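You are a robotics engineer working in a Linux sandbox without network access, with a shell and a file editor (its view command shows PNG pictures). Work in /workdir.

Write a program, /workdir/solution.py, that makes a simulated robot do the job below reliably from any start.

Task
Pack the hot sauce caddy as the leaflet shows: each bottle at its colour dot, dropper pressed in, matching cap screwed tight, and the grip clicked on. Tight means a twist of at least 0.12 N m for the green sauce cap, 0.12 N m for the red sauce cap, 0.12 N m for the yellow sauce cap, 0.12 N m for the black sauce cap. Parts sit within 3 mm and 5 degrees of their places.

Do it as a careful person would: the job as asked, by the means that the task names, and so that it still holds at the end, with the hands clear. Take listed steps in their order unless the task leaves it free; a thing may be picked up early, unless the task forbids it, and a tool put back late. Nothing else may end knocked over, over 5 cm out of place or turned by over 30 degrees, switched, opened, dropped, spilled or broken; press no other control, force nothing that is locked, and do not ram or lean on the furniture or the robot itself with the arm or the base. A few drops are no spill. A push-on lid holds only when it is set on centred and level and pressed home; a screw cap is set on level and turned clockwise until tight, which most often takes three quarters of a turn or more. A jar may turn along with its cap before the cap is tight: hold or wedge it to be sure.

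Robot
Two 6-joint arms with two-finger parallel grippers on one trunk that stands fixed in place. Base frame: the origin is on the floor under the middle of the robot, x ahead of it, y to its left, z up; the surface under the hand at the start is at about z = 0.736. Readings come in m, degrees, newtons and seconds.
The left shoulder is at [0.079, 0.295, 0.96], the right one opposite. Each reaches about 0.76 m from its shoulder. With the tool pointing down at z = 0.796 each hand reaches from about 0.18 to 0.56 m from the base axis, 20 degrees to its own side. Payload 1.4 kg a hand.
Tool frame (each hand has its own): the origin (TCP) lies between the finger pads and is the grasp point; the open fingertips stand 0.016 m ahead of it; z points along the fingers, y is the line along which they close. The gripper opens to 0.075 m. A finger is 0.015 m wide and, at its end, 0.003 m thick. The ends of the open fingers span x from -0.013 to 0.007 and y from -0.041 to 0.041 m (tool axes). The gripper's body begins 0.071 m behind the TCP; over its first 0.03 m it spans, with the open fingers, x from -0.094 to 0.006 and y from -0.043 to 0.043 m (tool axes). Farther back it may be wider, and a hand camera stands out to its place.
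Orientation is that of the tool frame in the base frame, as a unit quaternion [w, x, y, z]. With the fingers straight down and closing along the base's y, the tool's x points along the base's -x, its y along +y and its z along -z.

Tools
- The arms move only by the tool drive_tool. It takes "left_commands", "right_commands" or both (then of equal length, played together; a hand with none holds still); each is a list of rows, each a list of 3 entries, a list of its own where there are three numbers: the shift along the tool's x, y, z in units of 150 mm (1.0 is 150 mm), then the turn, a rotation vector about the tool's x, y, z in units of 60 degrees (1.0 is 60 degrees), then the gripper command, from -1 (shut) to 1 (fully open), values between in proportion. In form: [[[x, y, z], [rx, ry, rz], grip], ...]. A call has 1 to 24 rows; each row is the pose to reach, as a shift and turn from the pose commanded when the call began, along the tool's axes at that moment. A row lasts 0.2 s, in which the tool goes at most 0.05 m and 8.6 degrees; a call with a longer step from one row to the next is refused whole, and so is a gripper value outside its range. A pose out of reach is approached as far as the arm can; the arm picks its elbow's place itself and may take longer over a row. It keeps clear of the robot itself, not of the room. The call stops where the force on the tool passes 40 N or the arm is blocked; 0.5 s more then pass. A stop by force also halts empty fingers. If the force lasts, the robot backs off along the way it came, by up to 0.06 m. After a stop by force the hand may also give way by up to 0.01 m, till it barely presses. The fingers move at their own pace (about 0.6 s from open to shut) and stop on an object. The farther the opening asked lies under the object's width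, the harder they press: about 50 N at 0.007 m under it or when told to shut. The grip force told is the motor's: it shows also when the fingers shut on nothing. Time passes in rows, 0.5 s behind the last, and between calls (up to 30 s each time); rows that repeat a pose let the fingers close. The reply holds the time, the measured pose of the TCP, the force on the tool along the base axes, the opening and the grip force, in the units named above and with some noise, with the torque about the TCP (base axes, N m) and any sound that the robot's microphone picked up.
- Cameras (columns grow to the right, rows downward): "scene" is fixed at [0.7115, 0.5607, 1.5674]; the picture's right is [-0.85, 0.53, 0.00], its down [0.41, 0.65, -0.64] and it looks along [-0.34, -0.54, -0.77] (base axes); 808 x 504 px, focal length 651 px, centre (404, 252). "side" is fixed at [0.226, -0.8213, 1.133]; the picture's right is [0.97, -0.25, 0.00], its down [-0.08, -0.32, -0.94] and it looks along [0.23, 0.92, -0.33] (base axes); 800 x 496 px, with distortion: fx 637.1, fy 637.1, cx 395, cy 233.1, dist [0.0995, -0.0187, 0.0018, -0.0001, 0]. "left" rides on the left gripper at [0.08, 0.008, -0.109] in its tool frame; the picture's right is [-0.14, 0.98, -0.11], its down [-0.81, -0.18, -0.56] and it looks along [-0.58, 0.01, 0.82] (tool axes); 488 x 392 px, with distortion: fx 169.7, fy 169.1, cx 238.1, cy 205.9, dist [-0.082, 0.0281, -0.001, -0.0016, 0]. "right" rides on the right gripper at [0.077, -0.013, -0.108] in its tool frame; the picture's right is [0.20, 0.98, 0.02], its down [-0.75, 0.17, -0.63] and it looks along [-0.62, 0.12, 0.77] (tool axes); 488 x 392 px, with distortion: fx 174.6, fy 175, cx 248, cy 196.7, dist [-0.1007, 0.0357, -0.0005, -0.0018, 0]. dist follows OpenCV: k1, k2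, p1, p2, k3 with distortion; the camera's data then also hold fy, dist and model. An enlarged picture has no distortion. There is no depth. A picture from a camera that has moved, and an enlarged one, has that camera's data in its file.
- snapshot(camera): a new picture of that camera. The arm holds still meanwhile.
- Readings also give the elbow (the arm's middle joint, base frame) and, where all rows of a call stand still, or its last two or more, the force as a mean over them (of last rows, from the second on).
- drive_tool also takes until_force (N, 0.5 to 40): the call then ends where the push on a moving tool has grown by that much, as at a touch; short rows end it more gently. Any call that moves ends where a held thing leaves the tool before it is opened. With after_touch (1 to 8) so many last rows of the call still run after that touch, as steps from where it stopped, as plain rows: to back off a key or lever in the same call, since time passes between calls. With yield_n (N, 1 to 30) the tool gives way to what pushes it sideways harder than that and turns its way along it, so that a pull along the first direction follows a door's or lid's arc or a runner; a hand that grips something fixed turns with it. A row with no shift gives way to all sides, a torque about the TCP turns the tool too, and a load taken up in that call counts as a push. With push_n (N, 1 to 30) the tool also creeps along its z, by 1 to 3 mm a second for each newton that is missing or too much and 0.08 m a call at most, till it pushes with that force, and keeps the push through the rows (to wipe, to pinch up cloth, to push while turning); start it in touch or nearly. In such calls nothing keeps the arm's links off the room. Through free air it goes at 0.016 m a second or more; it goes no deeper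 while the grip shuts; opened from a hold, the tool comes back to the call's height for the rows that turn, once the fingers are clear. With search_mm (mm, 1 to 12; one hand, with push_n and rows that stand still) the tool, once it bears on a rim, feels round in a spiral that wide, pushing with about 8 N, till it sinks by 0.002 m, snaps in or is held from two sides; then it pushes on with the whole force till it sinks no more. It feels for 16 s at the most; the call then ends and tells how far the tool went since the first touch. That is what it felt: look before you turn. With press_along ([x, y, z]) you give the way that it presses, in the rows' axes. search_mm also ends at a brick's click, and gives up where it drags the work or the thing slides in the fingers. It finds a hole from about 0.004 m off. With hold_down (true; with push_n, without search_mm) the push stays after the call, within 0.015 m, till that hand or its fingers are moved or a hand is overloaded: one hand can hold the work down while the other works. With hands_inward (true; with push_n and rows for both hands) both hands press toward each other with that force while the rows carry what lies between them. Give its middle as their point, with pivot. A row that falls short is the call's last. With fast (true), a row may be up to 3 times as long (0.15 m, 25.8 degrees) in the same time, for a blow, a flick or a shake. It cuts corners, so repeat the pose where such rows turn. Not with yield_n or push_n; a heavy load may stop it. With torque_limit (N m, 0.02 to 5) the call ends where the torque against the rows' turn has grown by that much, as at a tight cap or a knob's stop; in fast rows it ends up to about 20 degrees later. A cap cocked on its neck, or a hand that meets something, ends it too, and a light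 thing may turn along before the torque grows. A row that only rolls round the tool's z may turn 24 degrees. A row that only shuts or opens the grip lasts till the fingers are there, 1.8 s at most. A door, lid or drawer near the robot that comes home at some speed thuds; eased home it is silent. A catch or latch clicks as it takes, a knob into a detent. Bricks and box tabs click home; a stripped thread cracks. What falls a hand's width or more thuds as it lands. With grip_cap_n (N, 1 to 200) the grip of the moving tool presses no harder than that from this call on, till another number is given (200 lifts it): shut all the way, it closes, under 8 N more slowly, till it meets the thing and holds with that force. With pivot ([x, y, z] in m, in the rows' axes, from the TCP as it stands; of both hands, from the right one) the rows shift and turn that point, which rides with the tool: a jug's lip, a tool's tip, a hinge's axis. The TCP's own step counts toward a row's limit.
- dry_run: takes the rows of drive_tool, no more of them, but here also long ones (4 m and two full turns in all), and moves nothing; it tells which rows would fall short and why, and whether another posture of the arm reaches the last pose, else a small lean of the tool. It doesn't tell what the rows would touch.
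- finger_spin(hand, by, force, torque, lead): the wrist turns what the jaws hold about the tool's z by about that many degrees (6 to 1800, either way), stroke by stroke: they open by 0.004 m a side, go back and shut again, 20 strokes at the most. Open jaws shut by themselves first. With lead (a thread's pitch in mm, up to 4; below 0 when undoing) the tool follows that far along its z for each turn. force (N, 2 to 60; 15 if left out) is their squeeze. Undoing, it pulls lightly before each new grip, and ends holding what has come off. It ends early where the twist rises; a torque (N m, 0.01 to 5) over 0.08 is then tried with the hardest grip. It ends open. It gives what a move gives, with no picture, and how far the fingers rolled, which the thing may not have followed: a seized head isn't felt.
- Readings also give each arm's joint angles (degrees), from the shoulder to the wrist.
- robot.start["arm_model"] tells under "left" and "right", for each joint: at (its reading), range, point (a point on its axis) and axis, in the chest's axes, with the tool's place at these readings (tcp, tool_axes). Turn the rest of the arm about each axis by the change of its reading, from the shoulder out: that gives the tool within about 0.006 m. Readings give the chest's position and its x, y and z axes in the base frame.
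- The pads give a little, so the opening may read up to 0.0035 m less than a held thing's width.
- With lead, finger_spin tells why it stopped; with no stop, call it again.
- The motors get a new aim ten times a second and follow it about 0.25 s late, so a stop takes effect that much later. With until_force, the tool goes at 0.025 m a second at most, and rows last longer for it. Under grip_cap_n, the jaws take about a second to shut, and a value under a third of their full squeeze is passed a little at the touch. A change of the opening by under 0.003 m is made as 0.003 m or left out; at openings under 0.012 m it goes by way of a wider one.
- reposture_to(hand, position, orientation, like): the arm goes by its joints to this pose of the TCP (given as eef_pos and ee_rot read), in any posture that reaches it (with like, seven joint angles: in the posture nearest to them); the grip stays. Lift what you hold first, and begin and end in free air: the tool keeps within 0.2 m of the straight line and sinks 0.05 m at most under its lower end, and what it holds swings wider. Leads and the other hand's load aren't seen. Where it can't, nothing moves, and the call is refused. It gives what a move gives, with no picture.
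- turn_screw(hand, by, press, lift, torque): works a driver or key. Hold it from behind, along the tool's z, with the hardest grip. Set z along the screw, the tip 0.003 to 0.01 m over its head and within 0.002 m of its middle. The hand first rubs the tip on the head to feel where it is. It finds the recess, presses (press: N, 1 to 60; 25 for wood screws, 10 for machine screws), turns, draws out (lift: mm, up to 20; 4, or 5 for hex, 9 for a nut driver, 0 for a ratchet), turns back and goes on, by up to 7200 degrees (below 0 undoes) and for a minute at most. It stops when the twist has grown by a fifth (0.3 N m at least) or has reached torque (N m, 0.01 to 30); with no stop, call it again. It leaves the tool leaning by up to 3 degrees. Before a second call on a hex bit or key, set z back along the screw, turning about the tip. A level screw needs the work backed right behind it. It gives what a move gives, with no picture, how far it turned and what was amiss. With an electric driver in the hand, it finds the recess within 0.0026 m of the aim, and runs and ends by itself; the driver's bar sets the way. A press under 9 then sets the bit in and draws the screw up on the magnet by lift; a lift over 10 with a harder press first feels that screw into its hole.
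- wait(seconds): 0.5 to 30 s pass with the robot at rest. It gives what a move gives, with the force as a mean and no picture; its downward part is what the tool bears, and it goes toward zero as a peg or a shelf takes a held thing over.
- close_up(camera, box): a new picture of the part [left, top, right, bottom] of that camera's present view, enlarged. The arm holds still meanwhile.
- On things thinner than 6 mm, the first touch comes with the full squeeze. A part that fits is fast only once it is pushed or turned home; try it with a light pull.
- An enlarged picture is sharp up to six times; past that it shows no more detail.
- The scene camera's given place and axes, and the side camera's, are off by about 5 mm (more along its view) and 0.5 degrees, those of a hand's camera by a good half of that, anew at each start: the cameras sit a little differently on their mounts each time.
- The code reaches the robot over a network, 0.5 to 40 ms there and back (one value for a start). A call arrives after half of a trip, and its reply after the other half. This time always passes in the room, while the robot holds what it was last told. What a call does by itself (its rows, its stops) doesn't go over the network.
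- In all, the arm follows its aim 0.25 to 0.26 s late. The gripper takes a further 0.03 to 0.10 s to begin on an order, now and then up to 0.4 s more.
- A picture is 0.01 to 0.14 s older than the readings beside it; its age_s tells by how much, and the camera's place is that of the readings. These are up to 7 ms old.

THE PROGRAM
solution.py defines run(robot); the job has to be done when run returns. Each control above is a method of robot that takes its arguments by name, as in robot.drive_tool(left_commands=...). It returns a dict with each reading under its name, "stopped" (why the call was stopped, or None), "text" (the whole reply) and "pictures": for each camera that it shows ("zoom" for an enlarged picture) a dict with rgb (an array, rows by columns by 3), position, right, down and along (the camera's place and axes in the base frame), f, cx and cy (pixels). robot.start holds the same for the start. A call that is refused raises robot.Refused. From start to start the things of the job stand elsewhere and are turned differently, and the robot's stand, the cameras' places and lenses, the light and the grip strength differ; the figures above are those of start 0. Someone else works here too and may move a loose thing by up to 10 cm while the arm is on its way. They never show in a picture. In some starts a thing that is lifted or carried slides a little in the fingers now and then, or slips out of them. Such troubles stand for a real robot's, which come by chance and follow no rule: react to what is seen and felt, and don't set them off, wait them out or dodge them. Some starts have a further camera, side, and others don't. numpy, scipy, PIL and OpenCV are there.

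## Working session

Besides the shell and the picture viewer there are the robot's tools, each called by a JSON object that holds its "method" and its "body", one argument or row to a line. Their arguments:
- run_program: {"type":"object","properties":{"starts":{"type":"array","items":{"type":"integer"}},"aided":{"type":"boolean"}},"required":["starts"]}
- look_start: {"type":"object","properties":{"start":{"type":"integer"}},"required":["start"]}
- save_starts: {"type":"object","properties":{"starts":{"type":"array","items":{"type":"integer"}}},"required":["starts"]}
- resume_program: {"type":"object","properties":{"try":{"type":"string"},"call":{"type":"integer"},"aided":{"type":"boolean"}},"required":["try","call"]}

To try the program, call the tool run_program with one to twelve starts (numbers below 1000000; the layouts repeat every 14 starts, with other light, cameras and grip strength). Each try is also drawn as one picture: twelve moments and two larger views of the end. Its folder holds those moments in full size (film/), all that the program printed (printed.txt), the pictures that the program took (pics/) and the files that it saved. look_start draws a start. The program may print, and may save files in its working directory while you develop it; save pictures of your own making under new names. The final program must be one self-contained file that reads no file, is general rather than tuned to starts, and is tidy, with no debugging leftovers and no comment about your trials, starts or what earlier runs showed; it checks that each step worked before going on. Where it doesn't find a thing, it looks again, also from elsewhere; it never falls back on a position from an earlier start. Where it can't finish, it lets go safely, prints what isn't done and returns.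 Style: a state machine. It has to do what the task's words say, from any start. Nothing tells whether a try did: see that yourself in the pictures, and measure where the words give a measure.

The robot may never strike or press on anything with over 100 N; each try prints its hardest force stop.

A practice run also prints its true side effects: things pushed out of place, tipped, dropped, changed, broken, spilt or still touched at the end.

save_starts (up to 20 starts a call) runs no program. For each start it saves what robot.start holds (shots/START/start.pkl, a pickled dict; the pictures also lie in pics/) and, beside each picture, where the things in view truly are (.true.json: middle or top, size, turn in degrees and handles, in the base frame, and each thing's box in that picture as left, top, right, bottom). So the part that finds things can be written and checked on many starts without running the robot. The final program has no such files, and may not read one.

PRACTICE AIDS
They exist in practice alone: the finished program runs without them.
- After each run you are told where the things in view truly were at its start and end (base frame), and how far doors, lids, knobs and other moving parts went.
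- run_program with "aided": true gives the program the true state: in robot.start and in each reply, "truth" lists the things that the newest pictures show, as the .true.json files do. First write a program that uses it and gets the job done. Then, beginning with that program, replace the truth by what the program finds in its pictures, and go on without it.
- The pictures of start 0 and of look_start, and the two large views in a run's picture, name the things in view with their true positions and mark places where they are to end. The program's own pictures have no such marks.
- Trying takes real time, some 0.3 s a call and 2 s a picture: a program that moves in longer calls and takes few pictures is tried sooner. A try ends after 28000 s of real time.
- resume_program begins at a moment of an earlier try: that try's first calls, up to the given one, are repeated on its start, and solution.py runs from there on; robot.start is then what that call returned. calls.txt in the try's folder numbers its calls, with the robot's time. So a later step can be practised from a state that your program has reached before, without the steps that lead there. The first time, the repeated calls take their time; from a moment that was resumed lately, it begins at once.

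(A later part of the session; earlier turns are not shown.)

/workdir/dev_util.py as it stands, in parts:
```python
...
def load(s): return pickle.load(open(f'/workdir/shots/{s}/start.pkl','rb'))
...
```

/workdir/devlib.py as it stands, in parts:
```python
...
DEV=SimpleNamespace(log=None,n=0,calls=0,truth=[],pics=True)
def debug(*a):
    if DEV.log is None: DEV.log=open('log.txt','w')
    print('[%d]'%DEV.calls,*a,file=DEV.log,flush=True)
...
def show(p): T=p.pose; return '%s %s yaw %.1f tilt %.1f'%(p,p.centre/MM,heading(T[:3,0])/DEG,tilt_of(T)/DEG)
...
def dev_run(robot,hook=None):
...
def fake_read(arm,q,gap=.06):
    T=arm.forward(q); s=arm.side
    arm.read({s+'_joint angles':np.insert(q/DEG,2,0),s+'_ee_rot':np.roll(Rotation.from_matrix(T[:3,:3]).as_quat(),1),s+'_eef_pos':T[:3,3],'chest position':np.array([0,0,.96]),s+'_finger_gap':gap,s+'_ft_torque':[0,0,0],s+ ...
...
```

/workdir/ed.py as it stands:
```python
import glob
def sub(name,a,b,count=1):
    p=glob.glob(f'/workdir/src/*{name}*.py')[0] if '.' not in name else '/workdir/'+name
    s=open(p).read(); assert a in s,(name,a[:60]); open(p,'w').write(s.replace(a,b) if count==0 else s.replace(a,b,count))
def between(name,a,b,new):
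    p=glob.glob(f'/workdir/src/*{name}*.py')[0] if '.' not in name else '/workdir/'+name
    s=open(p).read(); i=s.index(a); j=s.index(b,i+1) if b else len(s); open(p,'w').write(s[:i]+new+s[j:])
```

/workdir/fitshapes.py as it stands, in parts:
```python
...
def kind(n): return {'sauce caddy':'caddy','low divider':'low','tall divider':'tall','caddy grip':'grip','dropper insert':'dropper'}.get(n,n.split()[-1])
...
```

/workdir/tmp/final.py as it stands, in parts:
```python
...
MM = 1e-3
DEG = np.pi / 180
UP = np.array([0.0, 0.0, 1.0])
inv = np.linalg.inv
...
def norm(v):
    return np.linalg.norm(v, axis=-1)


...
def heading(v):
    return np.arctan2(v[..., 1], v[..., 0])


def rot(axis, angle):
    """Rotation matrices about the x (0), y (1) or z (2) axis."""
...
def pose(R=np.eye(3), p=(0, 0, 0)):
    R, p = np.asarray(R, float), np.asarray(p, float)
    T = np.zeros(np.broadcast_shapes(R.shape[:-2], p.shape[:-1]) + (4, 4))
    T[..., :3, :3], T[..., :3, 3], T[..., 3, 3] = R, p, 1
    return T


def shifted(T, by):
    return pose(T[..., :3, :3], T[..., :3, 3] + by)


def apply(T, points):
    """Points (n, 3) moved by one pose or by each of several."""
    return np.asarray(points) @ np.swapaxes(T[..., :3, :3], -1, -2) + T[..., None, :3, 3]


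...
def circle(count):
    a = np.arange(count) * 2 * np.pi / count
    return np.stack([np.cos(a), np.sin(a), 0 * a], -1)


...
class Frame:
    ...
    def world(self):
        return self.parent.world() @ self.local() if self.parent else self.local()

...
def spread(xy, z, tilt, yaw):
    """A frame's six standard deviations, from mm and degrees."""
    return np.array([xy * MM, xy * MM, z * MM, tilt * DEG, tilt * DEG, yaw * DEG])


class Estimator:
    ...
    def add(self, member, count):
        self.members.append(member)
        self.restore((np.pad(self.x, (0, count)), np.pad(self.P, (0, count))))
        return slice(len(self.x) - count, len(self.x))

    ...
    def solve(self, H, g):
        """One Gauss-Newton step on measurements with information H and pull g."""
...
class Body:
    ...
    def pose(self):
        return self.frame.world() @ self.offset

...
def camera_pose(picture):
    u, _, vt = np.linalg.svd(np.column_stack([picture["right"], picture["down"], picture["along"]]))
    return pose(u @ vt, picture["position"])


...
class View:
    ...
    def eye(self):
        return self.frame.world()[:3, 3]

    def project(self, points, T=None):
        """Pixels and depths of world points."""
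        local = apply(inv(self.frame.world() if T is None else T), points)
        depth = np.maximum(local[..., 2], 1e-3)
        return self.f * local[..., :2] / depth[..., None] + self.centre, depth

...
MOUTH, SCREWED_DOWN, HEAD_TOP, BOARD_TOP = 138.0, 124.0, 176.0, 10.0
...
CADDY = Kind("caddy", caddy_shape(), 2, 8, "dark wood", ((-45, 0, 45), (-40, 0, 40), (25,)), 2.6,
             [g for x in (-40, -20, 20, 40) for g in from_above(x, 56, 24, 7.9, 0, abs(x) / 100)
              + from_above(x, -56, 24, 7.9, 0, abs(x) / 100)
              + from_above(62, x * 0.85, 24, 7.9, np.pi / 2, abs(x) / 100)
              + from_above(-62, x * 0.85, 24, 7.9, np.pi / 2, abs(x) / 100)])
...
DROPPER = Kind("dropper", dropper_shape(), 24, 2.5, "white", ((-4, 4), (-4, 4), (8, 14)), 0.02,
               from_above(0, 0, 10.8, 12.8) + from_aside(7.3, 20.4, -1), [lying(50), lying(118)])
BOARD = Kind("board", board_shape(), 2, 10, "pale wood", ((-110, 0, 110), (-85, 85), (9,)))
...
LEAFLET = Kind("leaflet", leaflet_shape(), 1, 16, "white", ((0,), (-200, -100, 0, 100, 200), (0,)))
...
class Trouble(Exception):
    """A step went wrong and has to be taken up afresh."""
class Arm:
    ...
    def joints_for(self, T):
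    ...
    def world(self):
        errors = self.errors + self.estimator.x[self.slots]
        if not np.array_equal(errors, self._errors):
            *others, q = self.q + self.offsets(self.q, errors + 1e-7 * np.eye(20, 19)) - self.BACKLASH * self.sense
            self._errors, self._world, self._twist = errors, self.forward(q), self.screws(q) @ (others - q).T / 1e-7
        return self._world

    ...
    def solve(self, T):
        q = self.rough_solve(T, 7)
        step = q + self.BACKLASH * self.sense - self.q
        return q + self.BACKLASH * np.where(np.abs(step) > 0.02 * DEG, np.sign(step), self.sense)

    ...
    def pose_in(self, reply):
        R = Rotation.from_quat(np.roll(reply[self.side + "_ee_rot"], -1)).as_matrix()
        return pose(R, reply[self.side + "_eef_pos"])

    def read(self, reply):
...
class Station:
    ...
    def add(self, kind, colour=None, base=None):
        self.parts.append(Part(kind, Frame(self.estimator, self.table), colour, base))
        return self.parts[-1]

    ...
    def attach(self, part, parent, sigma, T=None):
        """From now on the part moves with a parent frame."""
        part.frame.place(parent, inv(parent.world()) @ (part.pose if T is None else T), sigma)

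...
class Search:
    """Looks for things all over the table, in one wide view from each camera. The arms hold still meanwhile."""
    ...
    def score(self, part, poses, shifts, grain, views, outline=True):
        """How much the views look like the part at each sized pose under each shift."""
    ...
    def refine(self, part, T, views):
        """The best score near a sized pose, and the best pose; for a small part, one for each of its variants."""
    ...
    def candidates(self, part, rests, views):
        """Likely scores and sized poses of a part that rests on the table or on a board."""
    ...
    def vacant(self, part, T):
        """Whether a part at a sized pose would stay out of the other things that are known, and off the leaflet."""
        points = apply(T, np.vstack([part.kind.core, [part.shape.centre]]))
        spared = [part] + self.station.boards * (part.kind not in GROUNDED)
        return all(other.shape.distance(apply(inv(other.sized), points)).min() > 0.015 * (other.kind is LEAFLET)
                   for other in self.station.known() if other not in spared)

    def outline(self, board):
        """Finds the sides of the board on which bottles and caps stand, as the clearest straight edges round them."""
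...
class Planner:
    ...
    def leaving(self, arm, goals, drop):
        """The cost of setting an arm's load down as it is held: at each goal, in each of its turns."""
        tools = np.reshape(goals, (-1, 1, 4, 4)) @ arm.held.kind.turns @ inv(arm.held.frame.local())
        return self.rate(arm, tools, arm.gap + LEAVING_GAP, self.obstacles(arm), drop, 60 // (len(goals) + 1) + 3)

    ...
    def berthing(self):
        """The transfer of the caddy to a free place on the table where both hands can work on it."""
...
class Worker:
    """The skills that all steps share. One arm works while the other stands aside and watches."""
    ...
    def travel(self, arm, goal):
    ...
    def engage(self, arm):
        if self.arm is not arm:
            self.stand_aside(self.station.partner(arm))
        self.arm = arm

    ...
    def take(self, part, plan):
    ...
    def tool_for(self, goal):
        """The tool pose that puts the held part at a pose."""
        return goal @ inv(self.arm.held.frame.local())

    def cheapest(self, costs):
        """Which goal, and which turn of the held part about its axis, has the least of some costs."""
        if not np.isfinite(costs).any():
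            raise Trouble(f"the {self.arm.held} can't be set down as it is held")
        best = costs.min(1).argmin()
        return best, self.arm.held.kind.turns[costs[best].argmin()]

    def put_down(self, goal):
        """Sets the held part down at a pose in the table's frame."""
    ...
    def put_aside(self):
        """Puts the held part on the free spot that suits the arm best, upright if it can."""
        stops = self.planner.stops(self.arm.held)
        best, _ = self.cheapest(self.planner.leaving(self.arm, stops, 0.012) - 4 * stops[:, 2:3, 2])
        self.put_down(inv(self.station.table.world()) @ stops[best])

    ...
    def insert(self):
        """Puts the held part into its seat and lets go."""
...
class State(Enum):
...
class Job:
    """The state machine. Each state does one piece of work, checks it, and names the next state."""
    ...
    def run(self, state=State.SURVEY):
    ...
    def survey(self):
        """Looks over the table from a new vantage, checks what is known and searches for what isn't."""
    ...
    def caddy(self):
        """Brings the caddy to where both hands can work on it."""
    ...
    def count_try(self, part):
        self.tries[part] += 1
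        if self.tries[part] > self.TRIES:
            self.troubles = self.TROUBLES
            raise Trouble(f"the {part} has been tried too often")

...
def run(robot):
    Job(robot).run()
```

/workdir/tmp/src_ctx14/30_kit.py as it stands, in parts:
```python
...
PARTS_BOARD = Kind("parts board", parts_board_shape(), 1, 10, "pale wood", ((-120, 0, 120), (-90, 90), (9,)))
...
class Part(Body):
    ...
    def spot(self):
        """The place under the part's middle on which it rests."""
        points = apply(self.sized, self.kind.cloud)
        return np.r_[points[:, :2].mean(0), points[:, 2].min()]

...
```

```bash
cd /workdir; cat runs/061_start304/pics/00[3-6]_zoom.json | tr -d ' \n' | cut -c1-700; echo; sed -n '/^def fake_read/,/^def upgrade/p;/^def topview/,$p' devlib.py | cut -c1-260; cat tmp/endfit.py | cut -c1-240; cat loadsrc.py; sed -n '/^class Camera/,/^class /p' src/20_vision.py; awk '{c=substr($4,1,1); if(c!=p){printf "[%s %s@%s] ", substr($4,1,5),$1,$2}; p=c}' runs/061_start304/calls.txt | cut -c1-600
```

```text
{"position":[0.2271,0.3946,1.1198],"right":[0.3529,0.9336,-0.0623],"down":[0.581,-0.1665,0.7967],"along":[0.7334,-0.3174,-0.6011],"f":490.1,"cx":201.8,"cy":157.1,"age_s":0.046}

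def fake_read(arm,q,gap=.06):
    T=arm.forward(q); s=arm.side
    arm.read({s+'_joint angles':np.insert(q/DEG,2,0),s+'_ee_rot':np.roll(Rotation.from_matrix(T[:3,:3]).as_quat(),1),s+'_eef_pos':T[:3,3],'chest position':np.array([0,0,.96]),s+'_finger_gap':gap,s+'_ft_torque':[0,0,0],s+'_force':[0,0,0]})
def picture_of(run,call):
    import json
    d='/workdir/runs/'+run; calls=[l.split() for l in open(d+'/calls.txt')]; k=[int(c[0]) for c in calls if c[-1]=='close_up'].index(call)
    f=sorted(glob.glob(d+'/pics/*zoom*.png'),key=lambda f:int(f.split('/')[-1].split('_')[0]))[k]
    p=json.load(open(f[:-4]+'.json')); p['rgb']=cv2.imread(f)[...,::-1].copy(); return p
def upgrade(job):
def topview(st,mark=None,label=''):
    im=np.full((330,560,3),255,np.uint8); px=lambda p:np.int32(np.column_stack([(.4-p[:,1])*700,(.75-p[:,0])*700]))
    for p in sorted(st.known(),key=lambda p:(p is mark,bool(p.kind.grasps))):
        h=cv2.convexHull(px(apply(p.sized,p.shape.vertices))); cv2.polylines(im,[h],True,(255,0,0) if p is mark else (0,0,0),1+(p is mark))
        if p.kind is PARTS_BOARD:
            for q in px(apply(p.sized,p.shape.points)): cv2.circle(im,tuple(q),0,(0,120,0))
    cv2.putText(im,label,(3,14),0,.5,(0,0,255),1); return im
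import sys,json
exec(open('/workdir/loadsrc.py').read())
DEV.pics=False; DEV.log=open('/dev/null','w')
import dev_util
run,cx,cy,cz,yaw,gz=sys.argv[1],*map(float,sys.argv[2:7])
st=Station(SimpleNamespace(start=dev_util.load(0))); e=st.estimator; e.size=(gz-cz)/155.9; s=e.size*MM
st.table.T[2,3]=cz*MM-27.3*s
c=st.caddy.frame; c.place(st.table,pose(rot(2,yaw*DEG),(cx*MM,cy*MM,0)),spread(.3,0,0,.3))
st.low.frame.place(c,pose(rot(2,np.pi/2),(0,0,FLOOR*s)),spread(.3,0,.2,.2)); st.tall.frame.place(c,pose(p=(0,0,FLOOR*s)),spread(.3,0,.5,.2)); st.grip.frame.place(st.tall.frame,pose(p=(0,0,164.5*s)),spread(.3,.3,.5,.5))
for b,k,cell in zip(st.bottles,st.caps,CELLS):
    b.place[:2]=np.multiply(cell,(DOT_X,DOT_Y)); b.frame.place(c,pose(p=b.place*s),spread(2,0,.1,0)); k.frame.place(b.frame,pose(p=124*s*UP),spread(.1,.4,.1,0))
for p in (st.caddy,st.low,st.tall,st.grip,*st.bottles,*st.caps): p.found=True
fs=sorted(glob.glob('/workdir/runs/'+run+'/pics/*zoom.json'),key=lambda f:int(f.split('/')[-1].split('_')[0]))
calls=[l.split()[-1] for l in open('/workdir/runs/'+run+'/calls.txt')]; n=0
while calls[-1-n]=='close_up': n+=1
frames={}; views=[]
for f in fs[-n:]:
    p=json.load(open(f)); p['rgb']=cv2.imread(f[:-4]+'png')[...,::-1].copy(); key=tuple(np.round(p['position'],1))
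    if key not in frames: frames[key]=Frame(e,None,camera_pose(p),spread(6,6,.5,.5) if p['rgb'].shape[1]>600 else spread(8,8,3,3))
    views.append(View(p,frames[key]))
print(n,'pictures',len(frames),'cameras')
def pick(b):
    out=[]
    for fr in frames.values():
        vs=[v for v in views if v.frame is fr and v.inside(v.project(apply(b.sized,b.shape.vertices))[0]).mean()>.9]
        if vs: out.append(max(vs,key=lambda v:v.f))
    return out
print('caddy',[st.locate(st.caddy,[next(v for v in views if v.frame is fr)],blockers=st.known()) for fr in frames.values()])
for b in (st.caddy,st.tall,st.grip,*st.caps,*st.bottles): print(b,st.locate(b,pick(b),blockers=st.known()),len(pick(b)),end='; ')
print('\nscale %.4f'%st.scale,show(st.caddy))
for b in st.bottles: print(show(b),offset(b),'aside %.2f'%(b.misfit().aside/MM))
import glob
for _f in sorted(glob.glob('/workdir/src/*.py'))+['/workdir/devlib.py']: exec(compile(open(_f).read(),_f,'exec'))
class Camera:
    """One of the robot's cameras, and the frame that tells where it truly is."""

    def __init__(self, robot, name, frame):
        self.robot, self.name, self.frame = robot, name, frame
        picture = robot.start["pictures"][name]
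        self.size = np.array(picture["rgb"].shape[1::-1])
        self.f, self.centre = picture["f"], np.array([picture["cx"], picture["cy"]])
        self.bulge = picture["dist"][:2] if picture.get("dist") is not None else (0, 0)

    def pixels(self, local):
        """Where points in the camera's axes show in its plain picture."""
        flat = local[..., :2] / np.maximum(local[..., 2:], 1e-6)
        r2 = np.minimum(np.sum(flat ** 2, -1), 3)[..., None]
        return self.f * flat * (1 + self.bulge[0] * r2 + self.bulge[1] * r2 ** 2) + self.centre

    def box_around(self, points, pad=0.0):
        """The part of the camera's view that holds the points, or None."""
        local = apply(inv(self.frame.world()), points)
        local = local[local[:, 2] > 0.3 * norm(local)]
        if not len(local):
            return None
        pixels = self.pixels(local)
        per_metre = self.f / local[:, 2].mean()
        low = np.clip(pixels.min(0) - pad * per_metre, 0, self.size)
        high = np.clip(pixels.max(0) + pad * per_metre, 0, self.size)
        if (high - low).min() < 6:
            return None
        span = self.size * np.clip(((high - low) / self.size).max(), max(1 / 6, per_metre / 4500), 1)
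        low = np.clip((low + high - span) / 2, 0, self.size - span)
        return [int(v) for v in (*low, *(low + span))]

    def shoot(self, box):
        return View(self.robot.close_up(camera=self.name, box=box)["pictures"]["zoom"], self.frame)

    def panorama(self, points):
        """One wide view of the points, joined from enlarged pictures; None if the camera sees few of them."""
        tiles, local = 2 if self.f > 0.5 * self.size[0] else 4, apply(inv(self.frame.world()), points)
        span, pixels = self.size / (0.9 * tiles + 0.1), self.pixels(local)
        local = local[((pixels > 0) & (pixels < self.size)).all(1)]
        if len(local) < 20:
            return None
        views = [self.shoot([int(v) for v in (*low, *(low + span))])
                 for low in itertools.product(*np.linspace(0, self.size - span, tiles).T)
                 if ((pixels > low) & (pixels < low + span)).all(1).any()]
        f = self.f * self.size[0] / span[0]
        flat = f * local[:, :2] / local[:, 2:]
        low, size = flat.min(0) - 20, np.ptp(flat, axis=0).astype(int) + 40
        rgb = np.zeros((*size[::-1], 3), np.uint8)
        for view in views:
            M = np.column_stack([np.eye(2) * f / view.f, -view.centre * f / view.f - low])
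            cv2.warpAffine(view.rgb, M, size.tolist(), rgb, cv2.INTER_LINEAR, cv2.BORDER_TRANSPARENT)
        return View({"rgb": rgb, "f": f, "cx": 0.5 - low[0], "cy": 0.5 - low[1]}, self.frame)
[repos 1@0.9] [drive 2@3.0] [close 3@3.1] [repos 4@3.9] [drive 5@6.2] [close 6@6.2] [drive 114@121.5] [close 116@124.7] [drive 206@148.8] [close 208@154.2] [drive 212@156.1] [close 216@161.6] [drive 220@167.1] [close 221@167.2] [drive 225@169.5] [repos 230@175.8] [drive 231@177.1] [wait 240@189.5] [repos 241@190.3] [drive 242@191.2] [repos 247@198.8] [drive 248@200.4] [close 249@200.4] [drive 253@205.1] [close 255@209.2] [drive 259@211.3] [repos 264@217.6] [drive 265@219.0] [wait 274@231.3] [repos 275@232.1] [drive 276@233.1] [repos 281@240.4] [drive 282@241.9] [close 283@242.0] [drive 287@246
```

{"method": "save_starts", "body": {
  "starts": [300,301,302,303,304,305,200,201,202,203,204,205,206,207,208,209,210,211,212,213]
}}

```text
shots/300: start.pkl, pics/000_scene.true.json, pics/000_right.true.json, pics/000_left.true.json, pics/000_side.true.json
shots/301: start.pkl, pics/000_scene.true.json, pics/000_right.true.json, pics/000_left.true.json, pics/000_side.true.json
shots/302: start.pkl, pics/000_scene.true.json, pics/000_right.true.json, pics/000_left.true.json, pics/000_side.true.json
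shots/303: start.pkl, pics/000_scene.true.json, pics/000_right.true.json, pics/000_left.true.json, pics/000_side.true.json
shots/304: start.pkl, pics/000_scene.true.json, pics/000_right.true.json, pics/000_left.true.json, pics/000_side.true.json
shots/305: start.pkl, pics/000_scene.true.json, pics/000_right.true.json, pics/000_left.true.json, pics/000_side.true.json
shots/200: start.pkl, pics/000_scene.true.json, pics/000_right.true.json, pics/000_left.true.json, pics/000_side.true.json
shots/201: start.pkl, pics/000_scene.true.json, pics/000_right.true.json, pics/000_left.true.json, pics/000_side.true.json
shots/202: start.pkl, pics/000_scene.true.json, pics/000_right.true.json, pics/000_left.true.json, pics/000_side.true.json
shots/203: start.pkl, pics/000_scene.true.json, pics/000_right.true.json, pics/000_left.true.json, pics/000_side.true.json
shots/204: start.pkl, pics/000_scene.true.json, pics/000_right.true.json, pics/000_left.true.json, pics/000_side.true.json
shots/205: start.pkl, pics/000_scene.true.json, pics/000_right.true.json, pics/000_left.true.json, pics/000_side.true.json
shots/206: start.pkl, pics/000_scene.true.json, pics/000_right.true.json, pics/000_left.true.json, pics/000_side.true.json
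shots/207: start.pkl, pics/000_scene.true.json, pics/000_right.true.json, pics/000_left.true.json, pics/000_side.true.json
shots/208: start.pkl, pics/000_scene.true.json, pics/000_right.true.json, pics/000_left.true.json, pics/000_side.true.json
shots/209: start.pkl, pics/000_scene.true.json, pics/000_right.true.json, pics/000_left.true.json, pics/000_side.true.json
shots/210: start.pkl, pics/000_scene.true.json, pics/000_right.true.json, pics/000_left.true.json, pics/000_side.true.json
shots/211: start.pkl, pics/000_scene.true.json, pics/000_right.true.json, pics/000_left.true.json, pics/000_side.true.json
shots/212: start.pkl, pics/000_scene.true.json, pics/000_right.true.json, pics/000_left.true.json, pics/000_side.true.json
shots/213: start.pkl, pics/000_scene.true.json, pics/000_right.true.json, pics/000_left.true.json, pics/000_side.true.json
```

```bash
cd /workdir && cat > tmp/rs.py <<'E'
# offline replay of a final run's k-th survey from its saved pictures
import sys,json,time
exec(open('/workdir/loadsrc.py').read())
import dev_util
DEV.pics=False
def blocks(run):
    d='/workdir/runs/'+run; calls=[l.split() for l in open(d+'/calls.txt')]
    fs=sorted(glob.glob(d+'/pics/*zoom.json'),key=lambda f:int(f.split('/')[-1].split('_')[0]))
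    return dict(zip([int(c[0]) for c in calls if c[-1]=='close_up'],fs))
def stage(job,run,first,extra=()):
    st=job.station; B=blocks(run); ids=list(extra); k=first
    while k not in B: k+=1
    while k in B: ids.append(k); k+=1
    pics={}
    for i in ids:
        p=json.load(open(B[i])); p['file']=B[i][:-4]+'png'
        name=next((n for n,c in st.cameras.items() if not c.frame.parent and norm(np.array(st.robot.start['pictures'][n]['position'])-p['position'])<.003),'left' if p['position'][1]>0 else 'right')
        pics.setdefault(name,[]).append(p)
    for a in st.arms:
        m=inv(a.pose_in(st.robot.start))@camera_pose(st.robot.start['pictures'][a.side])
        fake_read(a,a.joints_for(camera_pose(pics[a.side][-1])@inv(m)),.04)
    def close_up(camera,box):
        c=st.cameras[camera]; f=c.f*c.size[0]/(box[2]-box[0]); DEV.calls+=1
        m=((np.array(box[:2])+box[2:])/2-c.centre)/c.f; u=m
        for _ in range(9): r2=min(u@u,3); u=m/(1+c.bulge[0]*r2+c.bulge[1]*r2**2)
        cen=c.size/2-u*f
        for p in pics[camera]:
            if abs(p['f']/f-1)<.04 and norm((c.size/2-[p['cx'],p['cy']])/p['f']-u)*f<12:
                return {'pictures':{'zoom':dict(p,rgb=cv2.imread(p['file'])[...,::-1].copy())}}
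        rgb=np.zeros((*c.size[::-1],3),np.uint8)
        for p in sorted(pics[camera],key=lambda p:-abs(np.log(p['f']/f/1.1))):
            g=f/p['f']; sh=cen-.5-g*(np.array([p['cx'],p['cy']])-.5)
            if (sh<c.size).all() and (sh+g*c.size>0).all():
                cv2.warpAffine(cv2.imread(p['file'])[...,::-1].copy(),np.column_stack([g*np.eye(2),sh]),c.size.tolist(),rgb,cv2.INTER_LINEAR,cv2.BORDER_TRANSPARENT)
        return {'pictures':{'zoom':dict(rgb=rgb,f=f,cx=cen[0],cy=cen[1])}}
    st.robot.close_up=close_up; job.worker.travel=lambda *a:0; job.planner.vantage=lambda *a:0
    return k
def first_survey(run):
    s=int(run.split('start')[1]); job=Job(SimpleNamespace(start=pickle.load(open('/workdir/shots/%d/start.pkl'%s,'rb'))))
    ids=sorted(blocks(run)); return job,stage(job,run,ids[1],[ids[0]])
if __name__=='__main__':
    DEV.log=open('/workdir/tmp/rs.log','w')
    job,k=first_survey(sys.argv[1]); st=job.station; t=time.time()
    print(job.survey(),time.time()-t)
    for p in st.parts: print(p.found,show(p))
    print('scale',st.scale,'level',st.level)
E
python tmp/rs.py 061_start304; grep -n -i "board" tmp/rs.log | cut -c1-150; python - <<'E'
import json,glob
for f in glob.glob('/workdir/shots/304/pics/*.true.json'):
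    d=json.load(open(f)); d=d if isinstance(d,list) else d.get('things',d)
    print(f[-20:],[ {k:v for k,v in t.items() if k!='box'} for t in d if 'board' in str(t)])
E
```

```text
State.SURVEY 125.57606768608093
True caddy [512.7 138.3 773.8] yaw -12.4 tilt 0.0
True green bottle [568.5 342.8 825.4] yaw -8.8 tilt 0.2
True red bottle [568.3 421.9 825.3] yaw -8.8 tilt 0.1
True yellow bottle [457.8 437.5 825.3] yaw -6.0 tilt 0.1
True black bottle [473.4 319.4 825.3] yaw -6.2 tilt 0.0
True tall divider [630.7 -46.7 843.8] yaw -70.3 tilt 0.2
True low divider [565.1 -70.2 779.1] yaw -70.2 tilt 0.5
True grip [ 481.8 -113.6  768.2] yaw -57.5 tilt 0.2
True green cap [342.1 331.5 771.6] yaw -10.5 tilt 0.1
True red cap [361.7 550.9 761.2] yaw -6.5 tilt 0.1
True yellow cap [362.9 295.0 771.6] yaw -6.1 tilt 0.0
True black cap [394.7 404.9 771.6] yaw -6.7 tilt 0.1
True parts board [ 731.0 -451.4  759.3] yaw 25.2 tilt 0.0
True board [507.9 400.4 751.6] yaw 5.0 tilt 0.0
True leaflet [785.6 244.0 878.6] yaw 4.0 tilt 0.0
True dropper [388.1 -24.1 765.2] yaw -7.4 tilt 0.5
True dropper [532.9 -83.9 765.1] yaw -12.1 tilt 0.7
True dropper [435.4 -60.2 766.0] yaw -45.0 tilt 50.4
False dropper [  0.0   0.0 755.3] yaw 0.0 tilt 0.0
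scale 0.9955094166171229 level 0.7466382884816526
43:[86] candidate parts board 0.11 [ 731.0 -451.4  746.7]
44:[86] found parts board [ 731.0 -451.4  759.4] yaw 25.2 tilt 0.0
45:[86] found board [507.9 400.4 751.6] yaw 5.0 tilt 0.0
s/000_side.true.json []
/000_scene.true.json []
/000_right.true.json []
s/000_left.true.json []
```

```bash
cd /workdir && sed -n 81,90p src/30_kit.py; cat > tmp/rs2.py <<'E'
# run the survey up to the parts board and pickle that state
__name__='lib'; exec(open('/workdir/tmp/rs.py').read())
DEV.log=open('/dev/null','w')
class Stop(Exception): pass
_find=Search.find
def find(self,part):
    if part.kind is PARTS_BOARD: DEV.search=self; raise Stop
    _find(self,part)
def upto(run):
    Search.find=find
    job,k=first_survey(run)
    try: _survey(job)
    except Stop: pass
    Search.find=_find
    return job,DEV.search
E
cat > tmp/rs3.py <<'E'
exec(open('/workdir/tmp/rs2.py').read())
job,se=upto('061_start304'); st=job.station; b=st.boards[0]
_best=Search.best
def best(self,part,poses,shifts,grain,views,count=1):
    r=_best(self,part,poses,shifts,grain,views,count)
    if count>1:
        for s,T in r[:14]: print('rough %.3f'%s,T[:2,3]/MM,'yaw %.0f'%(heading(T[:3,0])/DEG),self.vacant(part,T))
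    return r
Search.best=best
for s,(T,) in se.candidates(b,b.kind.rests,se.views): print('refined %.3f'%s,T[:2,3]/MM,'yaw %.0f'%(heading(T[:3,0])/DEG))
T=pose(rot(2,20*DEG),(.535,-.08,st.level))*[st.scale,st.scale,st.scale,1]
s,(T,)=se.refine(b,T,se.views); print('true %.3f'%s,T[:2,3]/MM,heading(T[:3,0])/DEG,se.vacant(b,T),[float(se.score(b,T[None],np.zeros((1,3)),.0025,[v])[0,0].round(3)) for v in se.views])
for p in (st.low,st.tall,st.grip): print(p,apply(inv(T),[p.spot()])/MM)
ims=[]
for v in se.views:
    im=v.rgb.copy()
    for q in v.project(apply(T,b.shape.points))[0]: cv2.circle(im,tuple(np.int32(np.clip(q,-9,9999))),2,(255,0,0),-1)
    k=480/im.shape[0]; ims.append(cv2.resize(im,(640,480),interpolation=cv2.INTER_AREA))
cv2.imwrite('tmp/b304.png',np.vstack([np.hstack(ims[:2]),np.hstack(ims[2:4])])[...,::-1])
E
python tmp/rs3.py
```

```text
def parts_board_shape():
    shape = Shape(6).block(268, 208, BOARD_TOP)
    for x in (24, 40, 92, 108):
        shape.block(7.6, 86, 15.5, (x, BOARD_TOP))
    for y in (-75, -25, 25, 75):
        for radius in (7.2, 11):
            shape.ring(radius, (-101, y, BOARD_TOP + 8))
        shape.solid(np.vstack([10.8 * circle(12) + (-101, y, BOARD_TOP + z) for z in (0, 8)]))
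    return shape

rough 0.142 [535.0 -75.0] yaw 31 True
rough 0.136 [575.0 155.0] yaw -2 True
rough 0.134 [ 595.0 -495.0] yaw 2 True
rough 0.133 [435.0 175.0] yaw 7 False
rough 0.131 [ 745.0 -465.0] yaw 26 True
rough 0.131 [ 635.0 -485.0] yaw 17 True
rough 0.129 [445.0 105.0] yaw 22 False
rough 0.128 [565.0 405.0] yaw 2 False
rough 0.127 [465.0 615.0] yaw 2 True
rough 0.126 [ 485.0 -505.0] yaw 7 True
rough 0.124 [445.0 395.0] yaw 7 True
rough 0.124 [ 685.0 -475.0] yaw 7 True
rough 0.122 [565.0 315.0] yaw 2 True
rough 0.121 [ 465.0 -115.0] yaw 26 True
refined 0.090 [533.0 -75.5] yaw 30
refined 0.089 [567.4 164.6] yaw 0
refined 0.106 [ 582.9 -505.3] yaw 2
refined 0.111 [ 731.0 -451.4] yaw 25
refined 0.096 [ 627.6 -480.4] yaw 16
true 0.168 [536.2 -80.0] 19.576980867205055 True [0.12600000202655792, 0.10999999940395355, 0.16300000250339508, 0.10499999672174454]
low divider [[27.9  0.5  9.7]]
tall divider [[97.7 -0.3  9.5]]
grip [[-64.2 -12.4   9.9]]
```

View /workdir/tmp/b304.png

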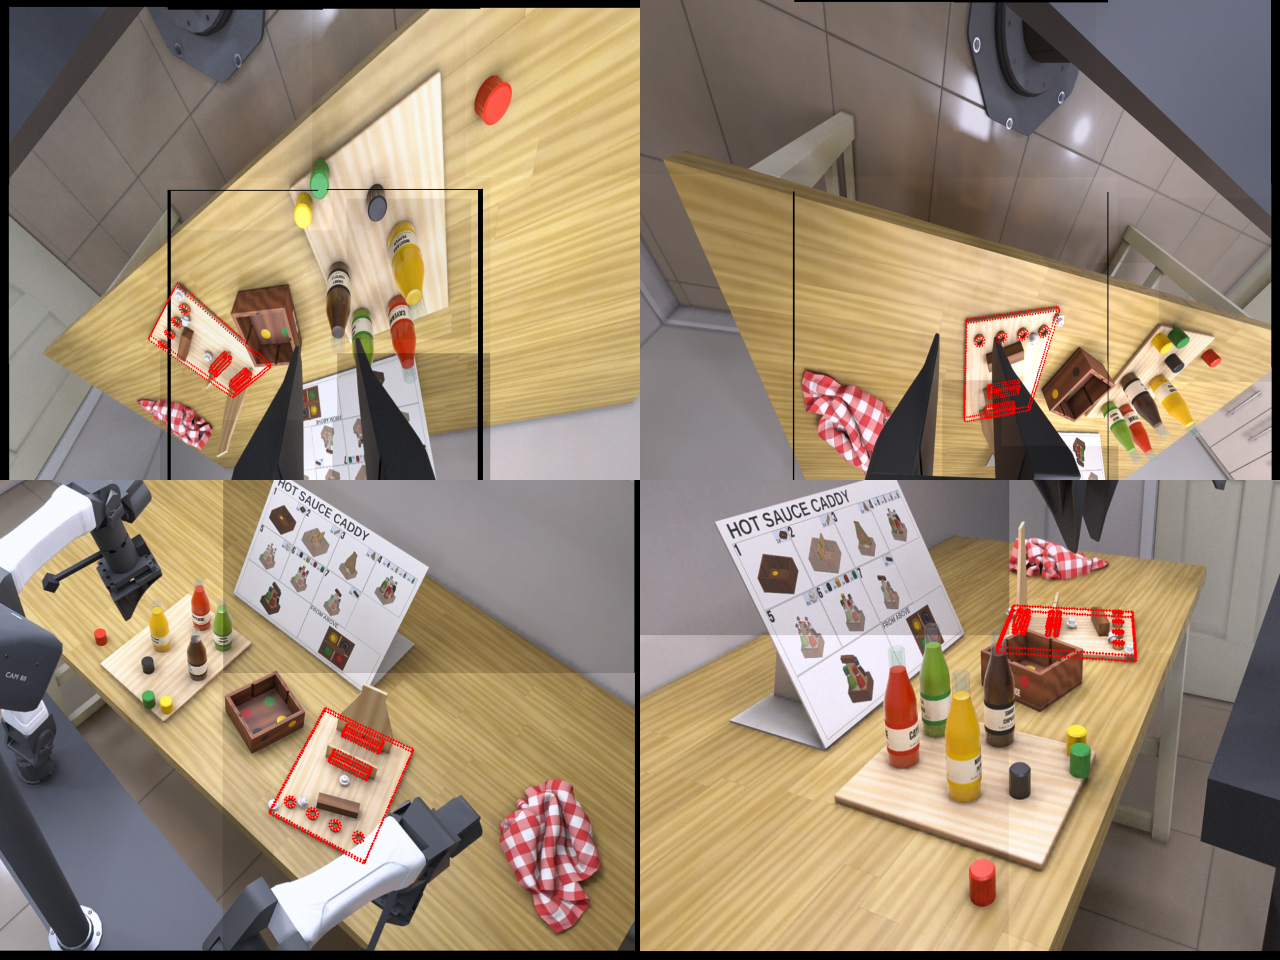

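```bash
cd /workdir && cat > tmp/e24.py <<'E'
import sys; sys.path.insert(0,'/workdir')
from ed import sub
sub('kit','''    for x in (24, 40, 92, 108):
''','''    for x in np.add.outer(RACKS, (-8, 8)).ravel():
''')
sub('kit','''MOUTH, SCREWED_DOWN, HEAD_TOP, BOARD_TOP = 138.0, 124.0, 176.0, 10.0
''','''MOUTH, SCREWED_DOWN, HEAD_TOP, BOARD_TOP = 138.0, 124.0, 176.0, 10.0
RACKS = 32.0, 100.0
''')
sub('search','''    def confirm(self, part, poses):
''','''    def racks(self, board):
        """Finds the board in whose racks the dividers stand."""
        station, sized = self.station, np.diag([*[board.scale] * 3, 1])
        feet = [pose(rot(2, heading(part.pose[:3, 0]) % np.pi - np.pi / 2), (*part.pose[:2, 3], station.level))
                for part in (station.low, station.tall) if part.found and not part.entered]
        found = [self.refine(board, foot @ pose(rot(2, turn * DEG)) @ sized @ pose(p=(-x * MM, y * MM, 0)), self.views)
                 for foot, x, y, turn in itertools.product(feet, RACKS, (-12, 12), (-4, 0, 4))]
        if found:
            _, (T,) = max(found, key=lambda candidate: candidate[0])
            debug("racks", np.sort([score for score, _ in found])[::-1] * 100)  # DEV
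            station.attach(board, station.table, spread(3, 0, 0, 2), T @ np.linalg.inv(sized))
        return bool(found)

    def confirm(self, part, poses):
''')
sub('search','''        if part.kind is BOARD:
            part.found = self.outline(part)
''','''        if part in self.station.boards:
            part.found = self.outline(part) if part.kind is BOARD else self.racks(part)
''')
sub('job','''        if not caddy.fitted:
            if caddy.frame.parent is self.station.table:
                self.berth = self.planner.berthing()
                debug("berth %.1f" % self.berth.cost, self.berth.goal[:3, 3] / MM, heading(self.berth.goal[:3, 0]) / DEG) if np.isfinite(self.berth.cost) else 0  # DEV
                worker.take(caddy, self.berth)
            worker.engage(self.berth.arm)
            worker.put_down(self.berth.goal)
''','''        if not caddy.fitted:
            self.count_try(caddy)
            if caddy.frame.parent in self.station.arms:
                self.snags.append(caddy.centre)
                worker.engage(caddy.frame.parent)
                worker.put_aside()
                return State.SURVEY
            plan = self.planner.berthing(self.snags)
            debug("berth %.1f" % plan.cost, plan.goal[:3, 3] / MM, heading(plan.goal[:3, 0]) / DEG) if np.isfinite(plan.cost) else 0  # DEV
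            worker.take(caddy, plan)
            worker.put_down(plan.goal)
''')
sub('job','''        """Brings the caddy to where both hands can work on it."""
''','''        """Brings the caddy to where both hands can work on it; if that went wrong, puts it aside to start afresh."""
''')
sub('job','''        self.berth, self.votes = None, np''','''        self.snags, self.votes = [], np''')
sub('plan','''    def berthing(self):
        """The transfer of the caddy to a free place on the table where both hands can work on it."""
''','''    def berthing(self, snags):
        """The transfer of the caddy to a free place where both hands can work on it, away from where it has snagged."""
''')
sub('plan','''        chosen = np.argsort(cost)[:30]
''','''        cost += sum(4 * np.exp(-(norm(poses[:, :2, 3] - snag[:2]) / 0.03) ** 2) for snag in snags)
        chosen = np.argsort(cost)[:30]
''')
E
python tmp/e24.py; grep -n "berth" devlib.py src/*.py | cut -c1-120; cat > tmp/rs4.py <<'E'
exec(open('/workdir/tmp/rs2.py').read())
for run in sys.argv[1:]:
  try:
    job,se=upto(run); st=job.station; b=st.boards[0]; s=int(run.split('start')[1])
    t=time.time(); se.find(b); t=time.time()-t; sc=se.score(b,b.sized[None],np.zeros((1,3)),.0025,se.views)[0,0]
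    se.find(st.boards[1]); c=sorted([x for x,_ in se.candidates(st.leaflet,LEAFLET.rests,se.views)])[::-1]; se.find(st.leaflet)
    f=lambda p:'%4.0f %4.0f %3.0f'%(*p.pose[:2,3]/MM,heading(p.pose[:3,0])/DEG) if p.found else 'MISSING      '
    print('L%02d %6d | parts %s %.2f %.0fs | bottle %s size %3.0f %3.0f | leaflet %s %s | missing %s'%(s%14,s,f(b),sc,t,f(st.boards[1]),*np.diag(st.boards[1].offset)[:2]*(268,218),f(st.leaflet),' '.join('%.2f'%x for x in c[:1]),[str(p) for p in st.parts if not p.found and p.kind is not DROPPER]),flush=True)
  except Exception as e: print(run,'ERR',repr(e),flush=True)
  job=se=st=DEV.search=None
E
ls runs | grep "^05[234]" | tr '\n' ' '
```

```text
src/60_plan.py:140:    def berthing(self, snags):
src/80_job.py:115:            plan = self.planner.berthing(self.snags)
src/80_job.py:116:            debug("berth %.1f" % plan.cost, plan.goal[:3, 3] / MM, heading(plan.goal[:3, 0]) / DEG) if
052_start100 052_start101 052_start102 052_start103 052_start104 052_start105 053_start106 053_start107 053_start108 053_start109 053_start110 053_start111 054_start112 054_start113 054_start117 054_start119 054_start124 054_start125 
```

{"method": "save_starts", "body": {
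  "starts": [100,101,102,103,104,105,106,107,108,109,110,111,112,113,124,125]
}}

```text
shots/100: start.pkl, pics/000_scene.true.json, pics/000_right.true.json, pics/000_left.true.json, pics/000_side.true.json
shots/101: start.pkl, pics/000_scene.true.json, pics/000_right.true.json, pics/000_left.true.json, pics/000_side.true.json
shots/102: start.pkl, pics/000_scene.true.json, pics/000_right.true.json, pics/000_left.true.json, pics/000_side.true.json
shots/103: start.pkl, pics/000_scene.true.json, pics/000_right.true.json, pics/000_left.true.json, pics/000_side.true.json
shots/104: start.pkl, pics/000_scene.true.json, pics/000_right.true.json, pics/000_left.true.json, pics/000_side.true.json
shots/105: start.pkl, pics/000_scene.true.json, pics/000_right.true.json, pics/000_left.true.json, pics/000_side.true.json
shots/106: start.pkl, pics/000_scene.true.json, pics/000_right.true.json, pics/000_left.true.json, pics/000_side.true.json
shots/107: start.pkl, pics/000_scene.true.json, pics/000_right.true.json, pics/000_left.true.json, pics/000_side.true.json
shots/108: start.pkl, pics/000_scene.true.json, pics/000_right.true.json, pics/000_left.true.json, pics/000_side.true.json
shots/109: start.pkl, pics/000_scene.true.json, pics/000_right.true.json, pics/000_left.true.json, pics/000_side.true.json
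shots/110: start.pkl, pics/000_scene.true.json, pics/000_right.true.json, pics/000_left.true.json, pics/000_side.true.json
shots/111: start.pkl, pics/000_scene.true.json, pics/000_right.true.json, pics/000_left.true.json, pics/000_side.true.json
shots/112: start.pkl, pics/000_scene.true.json, pics/000_right.true.json, pics/000_left.true.json, pics/000_side.true.json
shots/113: start.pkl, pics/000_scene.true.json, pics/000_right.true.json, pics/000_left.true.json, pics/000_side.true.json
shots/124: start.pkl, pics/000_scene.true.json, pics/000_right.true.json, pics/000_left.true.json, pics/000_side.true.json
shots/125: start.pkl, pics/000_scene.true.json, pics/000_right.true.json, pics/000_left.true.json, pics/000_side.true.json
```

```bash
cd /workdir && (ls runs | grep "^061"; ls runs | grep "^05[789]_start2[01].$"; ls runs | grep "^05[234]" | grep -v "117\|119") | xargs -P 2 -n 3 python tmp/rs4.py > tmp/rs4.txt 2>&1; sort tmp/rs4.txt
```

```text
L00    112 | parts  542 -208  14 0.20 0s | bottle  465  233   1 size 282 228 | leaflet  705   45   7 0.26 | missing []
L00    210 | parts  542 -208  14 0.21 0s | bottle  465  234   0 size 281 229 | leaflet  708   43   6 0.30 | missing []
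L01    113 | parts  514 -243 -13 0.25 0s | bottle  496  200   9 size 305 237 | leaflet  702  -99   5 0.24 | missing []
L01    211 | parts  514 -246 -13 0.24 0s | bottle  496  199   9 size 306 237 | leaflet  702  -99   5 0.26 | missing []
L02    100 | parts  424 -262 -16 0.22 0s | bottle  449  189 -17 size 295 222 | leaflet  631 -159  -6 0.21 | missing []
L02    212 | parts  425 -260 -15 0.21 0s | bottle  448  190 -17 size 295 222 | leaflet  633 -158  -7 0.28 | missing []
L03    101 | parts  497 -168  -8 0.22 0s | bottle  519  290  -5 size 272 230 | leaflet  696   72   3 0.33 | missing []
L03    213 | parts  496 -168  -9 0.24 0s | bottle  517  289  -5 size 273 232 | leaflet  692   74   3 0.32 | missing []
L04    102 | parts  450 -270  -2 0.26 0s | bottle  441  182  15 size 248 185 | leaflet  632  -78   3 0.23 | missing ['low divider']
L04    200 | parts  451 -269  -1 0.21 0s | bottle  442  181  14 size 247 186 | leaflet  632  -77   2 0.26 | missing []
L05    103 | parts  486 -198   8 0.23 0s | bottle  537  241  -3 size 269 195 | leaflet  718   14  -0 0.22 | missing []
L05    201 | parts  485 -198   8 0.22 0s | bottle  554  242  -3 size 304 194 | leaflet  718   17  -1 0.18 | missing []
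L06    104 | parts  536 -180 -10 0.22 0s | bottle  455  261  21 size 284 231 | leaflet  705   31   8 0.20 | missing []
L06    202 | parts  536 -180 -10 0.22 0s | bottle  454  262  21 size 284 230 | leaflet  704   34   7 0.27 | missing []
L06    300 | parts  537 -179 -10 0.21 0s | bottle  454  264  21 size 283 229 | leaflet  706   33   7 0.31 | missing []
L07    105 | parts  475 -229   5 0.23 0s | bottle  460  222   7 size 278 211 | leaflet  670   48   4 0.30 | missing []
L07    203 | parts  475 -231   4 0.22 0s | bottle  459  223   6 size 277 209 | leaflet  668   45   4 0.29 | missing []
L07    301 | parts  476 -233   4 0.19 0s | bottle  460  222   7 size 279 212 | leaflet  670   46   3 0.22 | missing []
L08    106 | parts  450 -322  -6 0.24 0s | bottle  478  151 -11 size 288 205 | leaflet  643 -197  -7 0.29 | missing []
L08    204 | parts  451 -321  -6 0.29 0s | bottle  478  151 -11 size 288 204 | leaflet  638 -194  -6 0.29 | missing []
L08    302 | parts  450 -322  -7 0.24 0s | bottle  479  150 -11 size 287 205 | leaflet  640 -194  -6 0.30 | missing []
L09    107 | parts  472 -196 -18 0.20 0s | bottle  524  254  -5 size 334 210 | leaflet  688   13  -4 0.27 | missing []
L09    205 | parts  473 -195 -18 0.22 0s | bottle  487  258  -5 size 261 210 | leaflet  690   13  -3 0.21 | missing []
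L09    303 | parts  473 -196 -17 0.22 0s | bottle  488  257  -5 size 261 210 | leaflet  692   12  -3 0.18 | missing []
L10    108 | parts  537  -77  20 0.22 0s | bottle  507  404   5 size 359 219 | leaflet  706  242   4 0.16 | missing []
L10    206 | parts  536  -79  20 0.23 0s | bottle  505  401   5 size 360 220 | leaflet  704  240   4 0.28 | missing []
L10    304 | parts  536  -80  20 0.16 0s | bottle  508  400   5 size 361 220 | leaflet  706  238   4 0.27 | missing []
L11    109 | parts  460 -168  10 0.19 0s | bottle  430  269   5 size 291 219 | leaflet  610  106   1 0.22 | missing []
L11    207 | parts  459 -167  10 0.15 0s | bottle  429  269   5 size 292 218 | leaflet  612  106   2 0.23 | missing []
L11    305 | parts  459 -166  10 0.20 0s | bottle  428  271   5 size 291 219 | leaflet  610  106   1 0.29 | missing []
L12    110 | parts  448 -318 -16 0.28 0s | bottle  435  161   1 size 268 216 | leaflet  648 -121  -5 0.31 | missing []
L12    124 | parts  445 -313 -16 0.26 0s | bottle  433  163   1 size 267 216 | leaflet  644 -119  -5 0.32 | missing []
L12    208 | parts  448 -317 -16 0.21 0s | bottle  437  160   1 size 267 216 | leaflet  648 -121  -5 0.35 | missing []
L13    111 | parts  467 -219 -21 0.28 0s | bottle  503  242   7 size 292 233 | leaflet  678  -87  -2 0.32 | missing []
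L13    125 | parts  468 -221 -20 0.25 0s | bottle  504  239   7 size 292 233 | leaflet  674  -92   0 0.29 | missing []
L13    209 | parts  468 -218 -20 0.26 0s | bottle  503  238   7 size 292 232 | leaflet  676  -88  -0 0.28 | missing ['green bottle']
```

```bash
cd /workdir; cat tmp/sol_dev.py; sed -n '/^def dev_run/,/^def resume/p' devlib.py | cut -c1-220; cat > solution.py <<'E'
exec(open('/workdir/loadsrc.py').read())
_put=Worker.put_down; N=[0]
def put_down(self,goal):
    if self.arm.held.kind is CADDY and not N[0]:
        N[0]+=1; st,arm=self.station,self.arm
        goal=goal@self.cheapest(self.planner.leaving(arm,[st.table.world()@goal],0.012))[1]
        self.travel(arm,arm.solve(self.tool_for(shifted(st.table.world()@goal,0.018*UP))))
        raise Trouble('pretended snag')
    _put(self,goal)
Worker.put_down=put_down
Job.bottles=lambda self:State.DONE
def run(robot): dev_run(robot)
E
```

```text
exec(open('/workdir/loadsrc.py').read())
def run(robot): dev_run(robot)
def dev_run(robot,hook=None):
    robot=Spy(robot); DEV.start=int(os.getcwd().split('start')[-1].split('_')[0])
    if str(DEV.start) in open('/workdir/noside.txt').read().split(): robot.start.get('pictures',{}).pop('side',None)
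    try:
        if robot.start.get('time',1)>0:
            job,state=restore(robot,open('/workdir/resume.txt').read().strip()); job.station.call('wait',seconds=.5)
        else: job,state=Job(robot),State.SURVEY
        if hook: hook(job)
        job.run(state)
        if os.path.exists('/workdir/tmp/after%d.py'%DEV.start): exec(open('/workdir/tmp/after%d.py'%DEV.start).read(),dict(globals(),job=job))
    except Exception: debug(traceback.format_exc()); print(traceback.format_exc()[-150:])
def resume(robot,file,make=lambda r:Station(r)):
```

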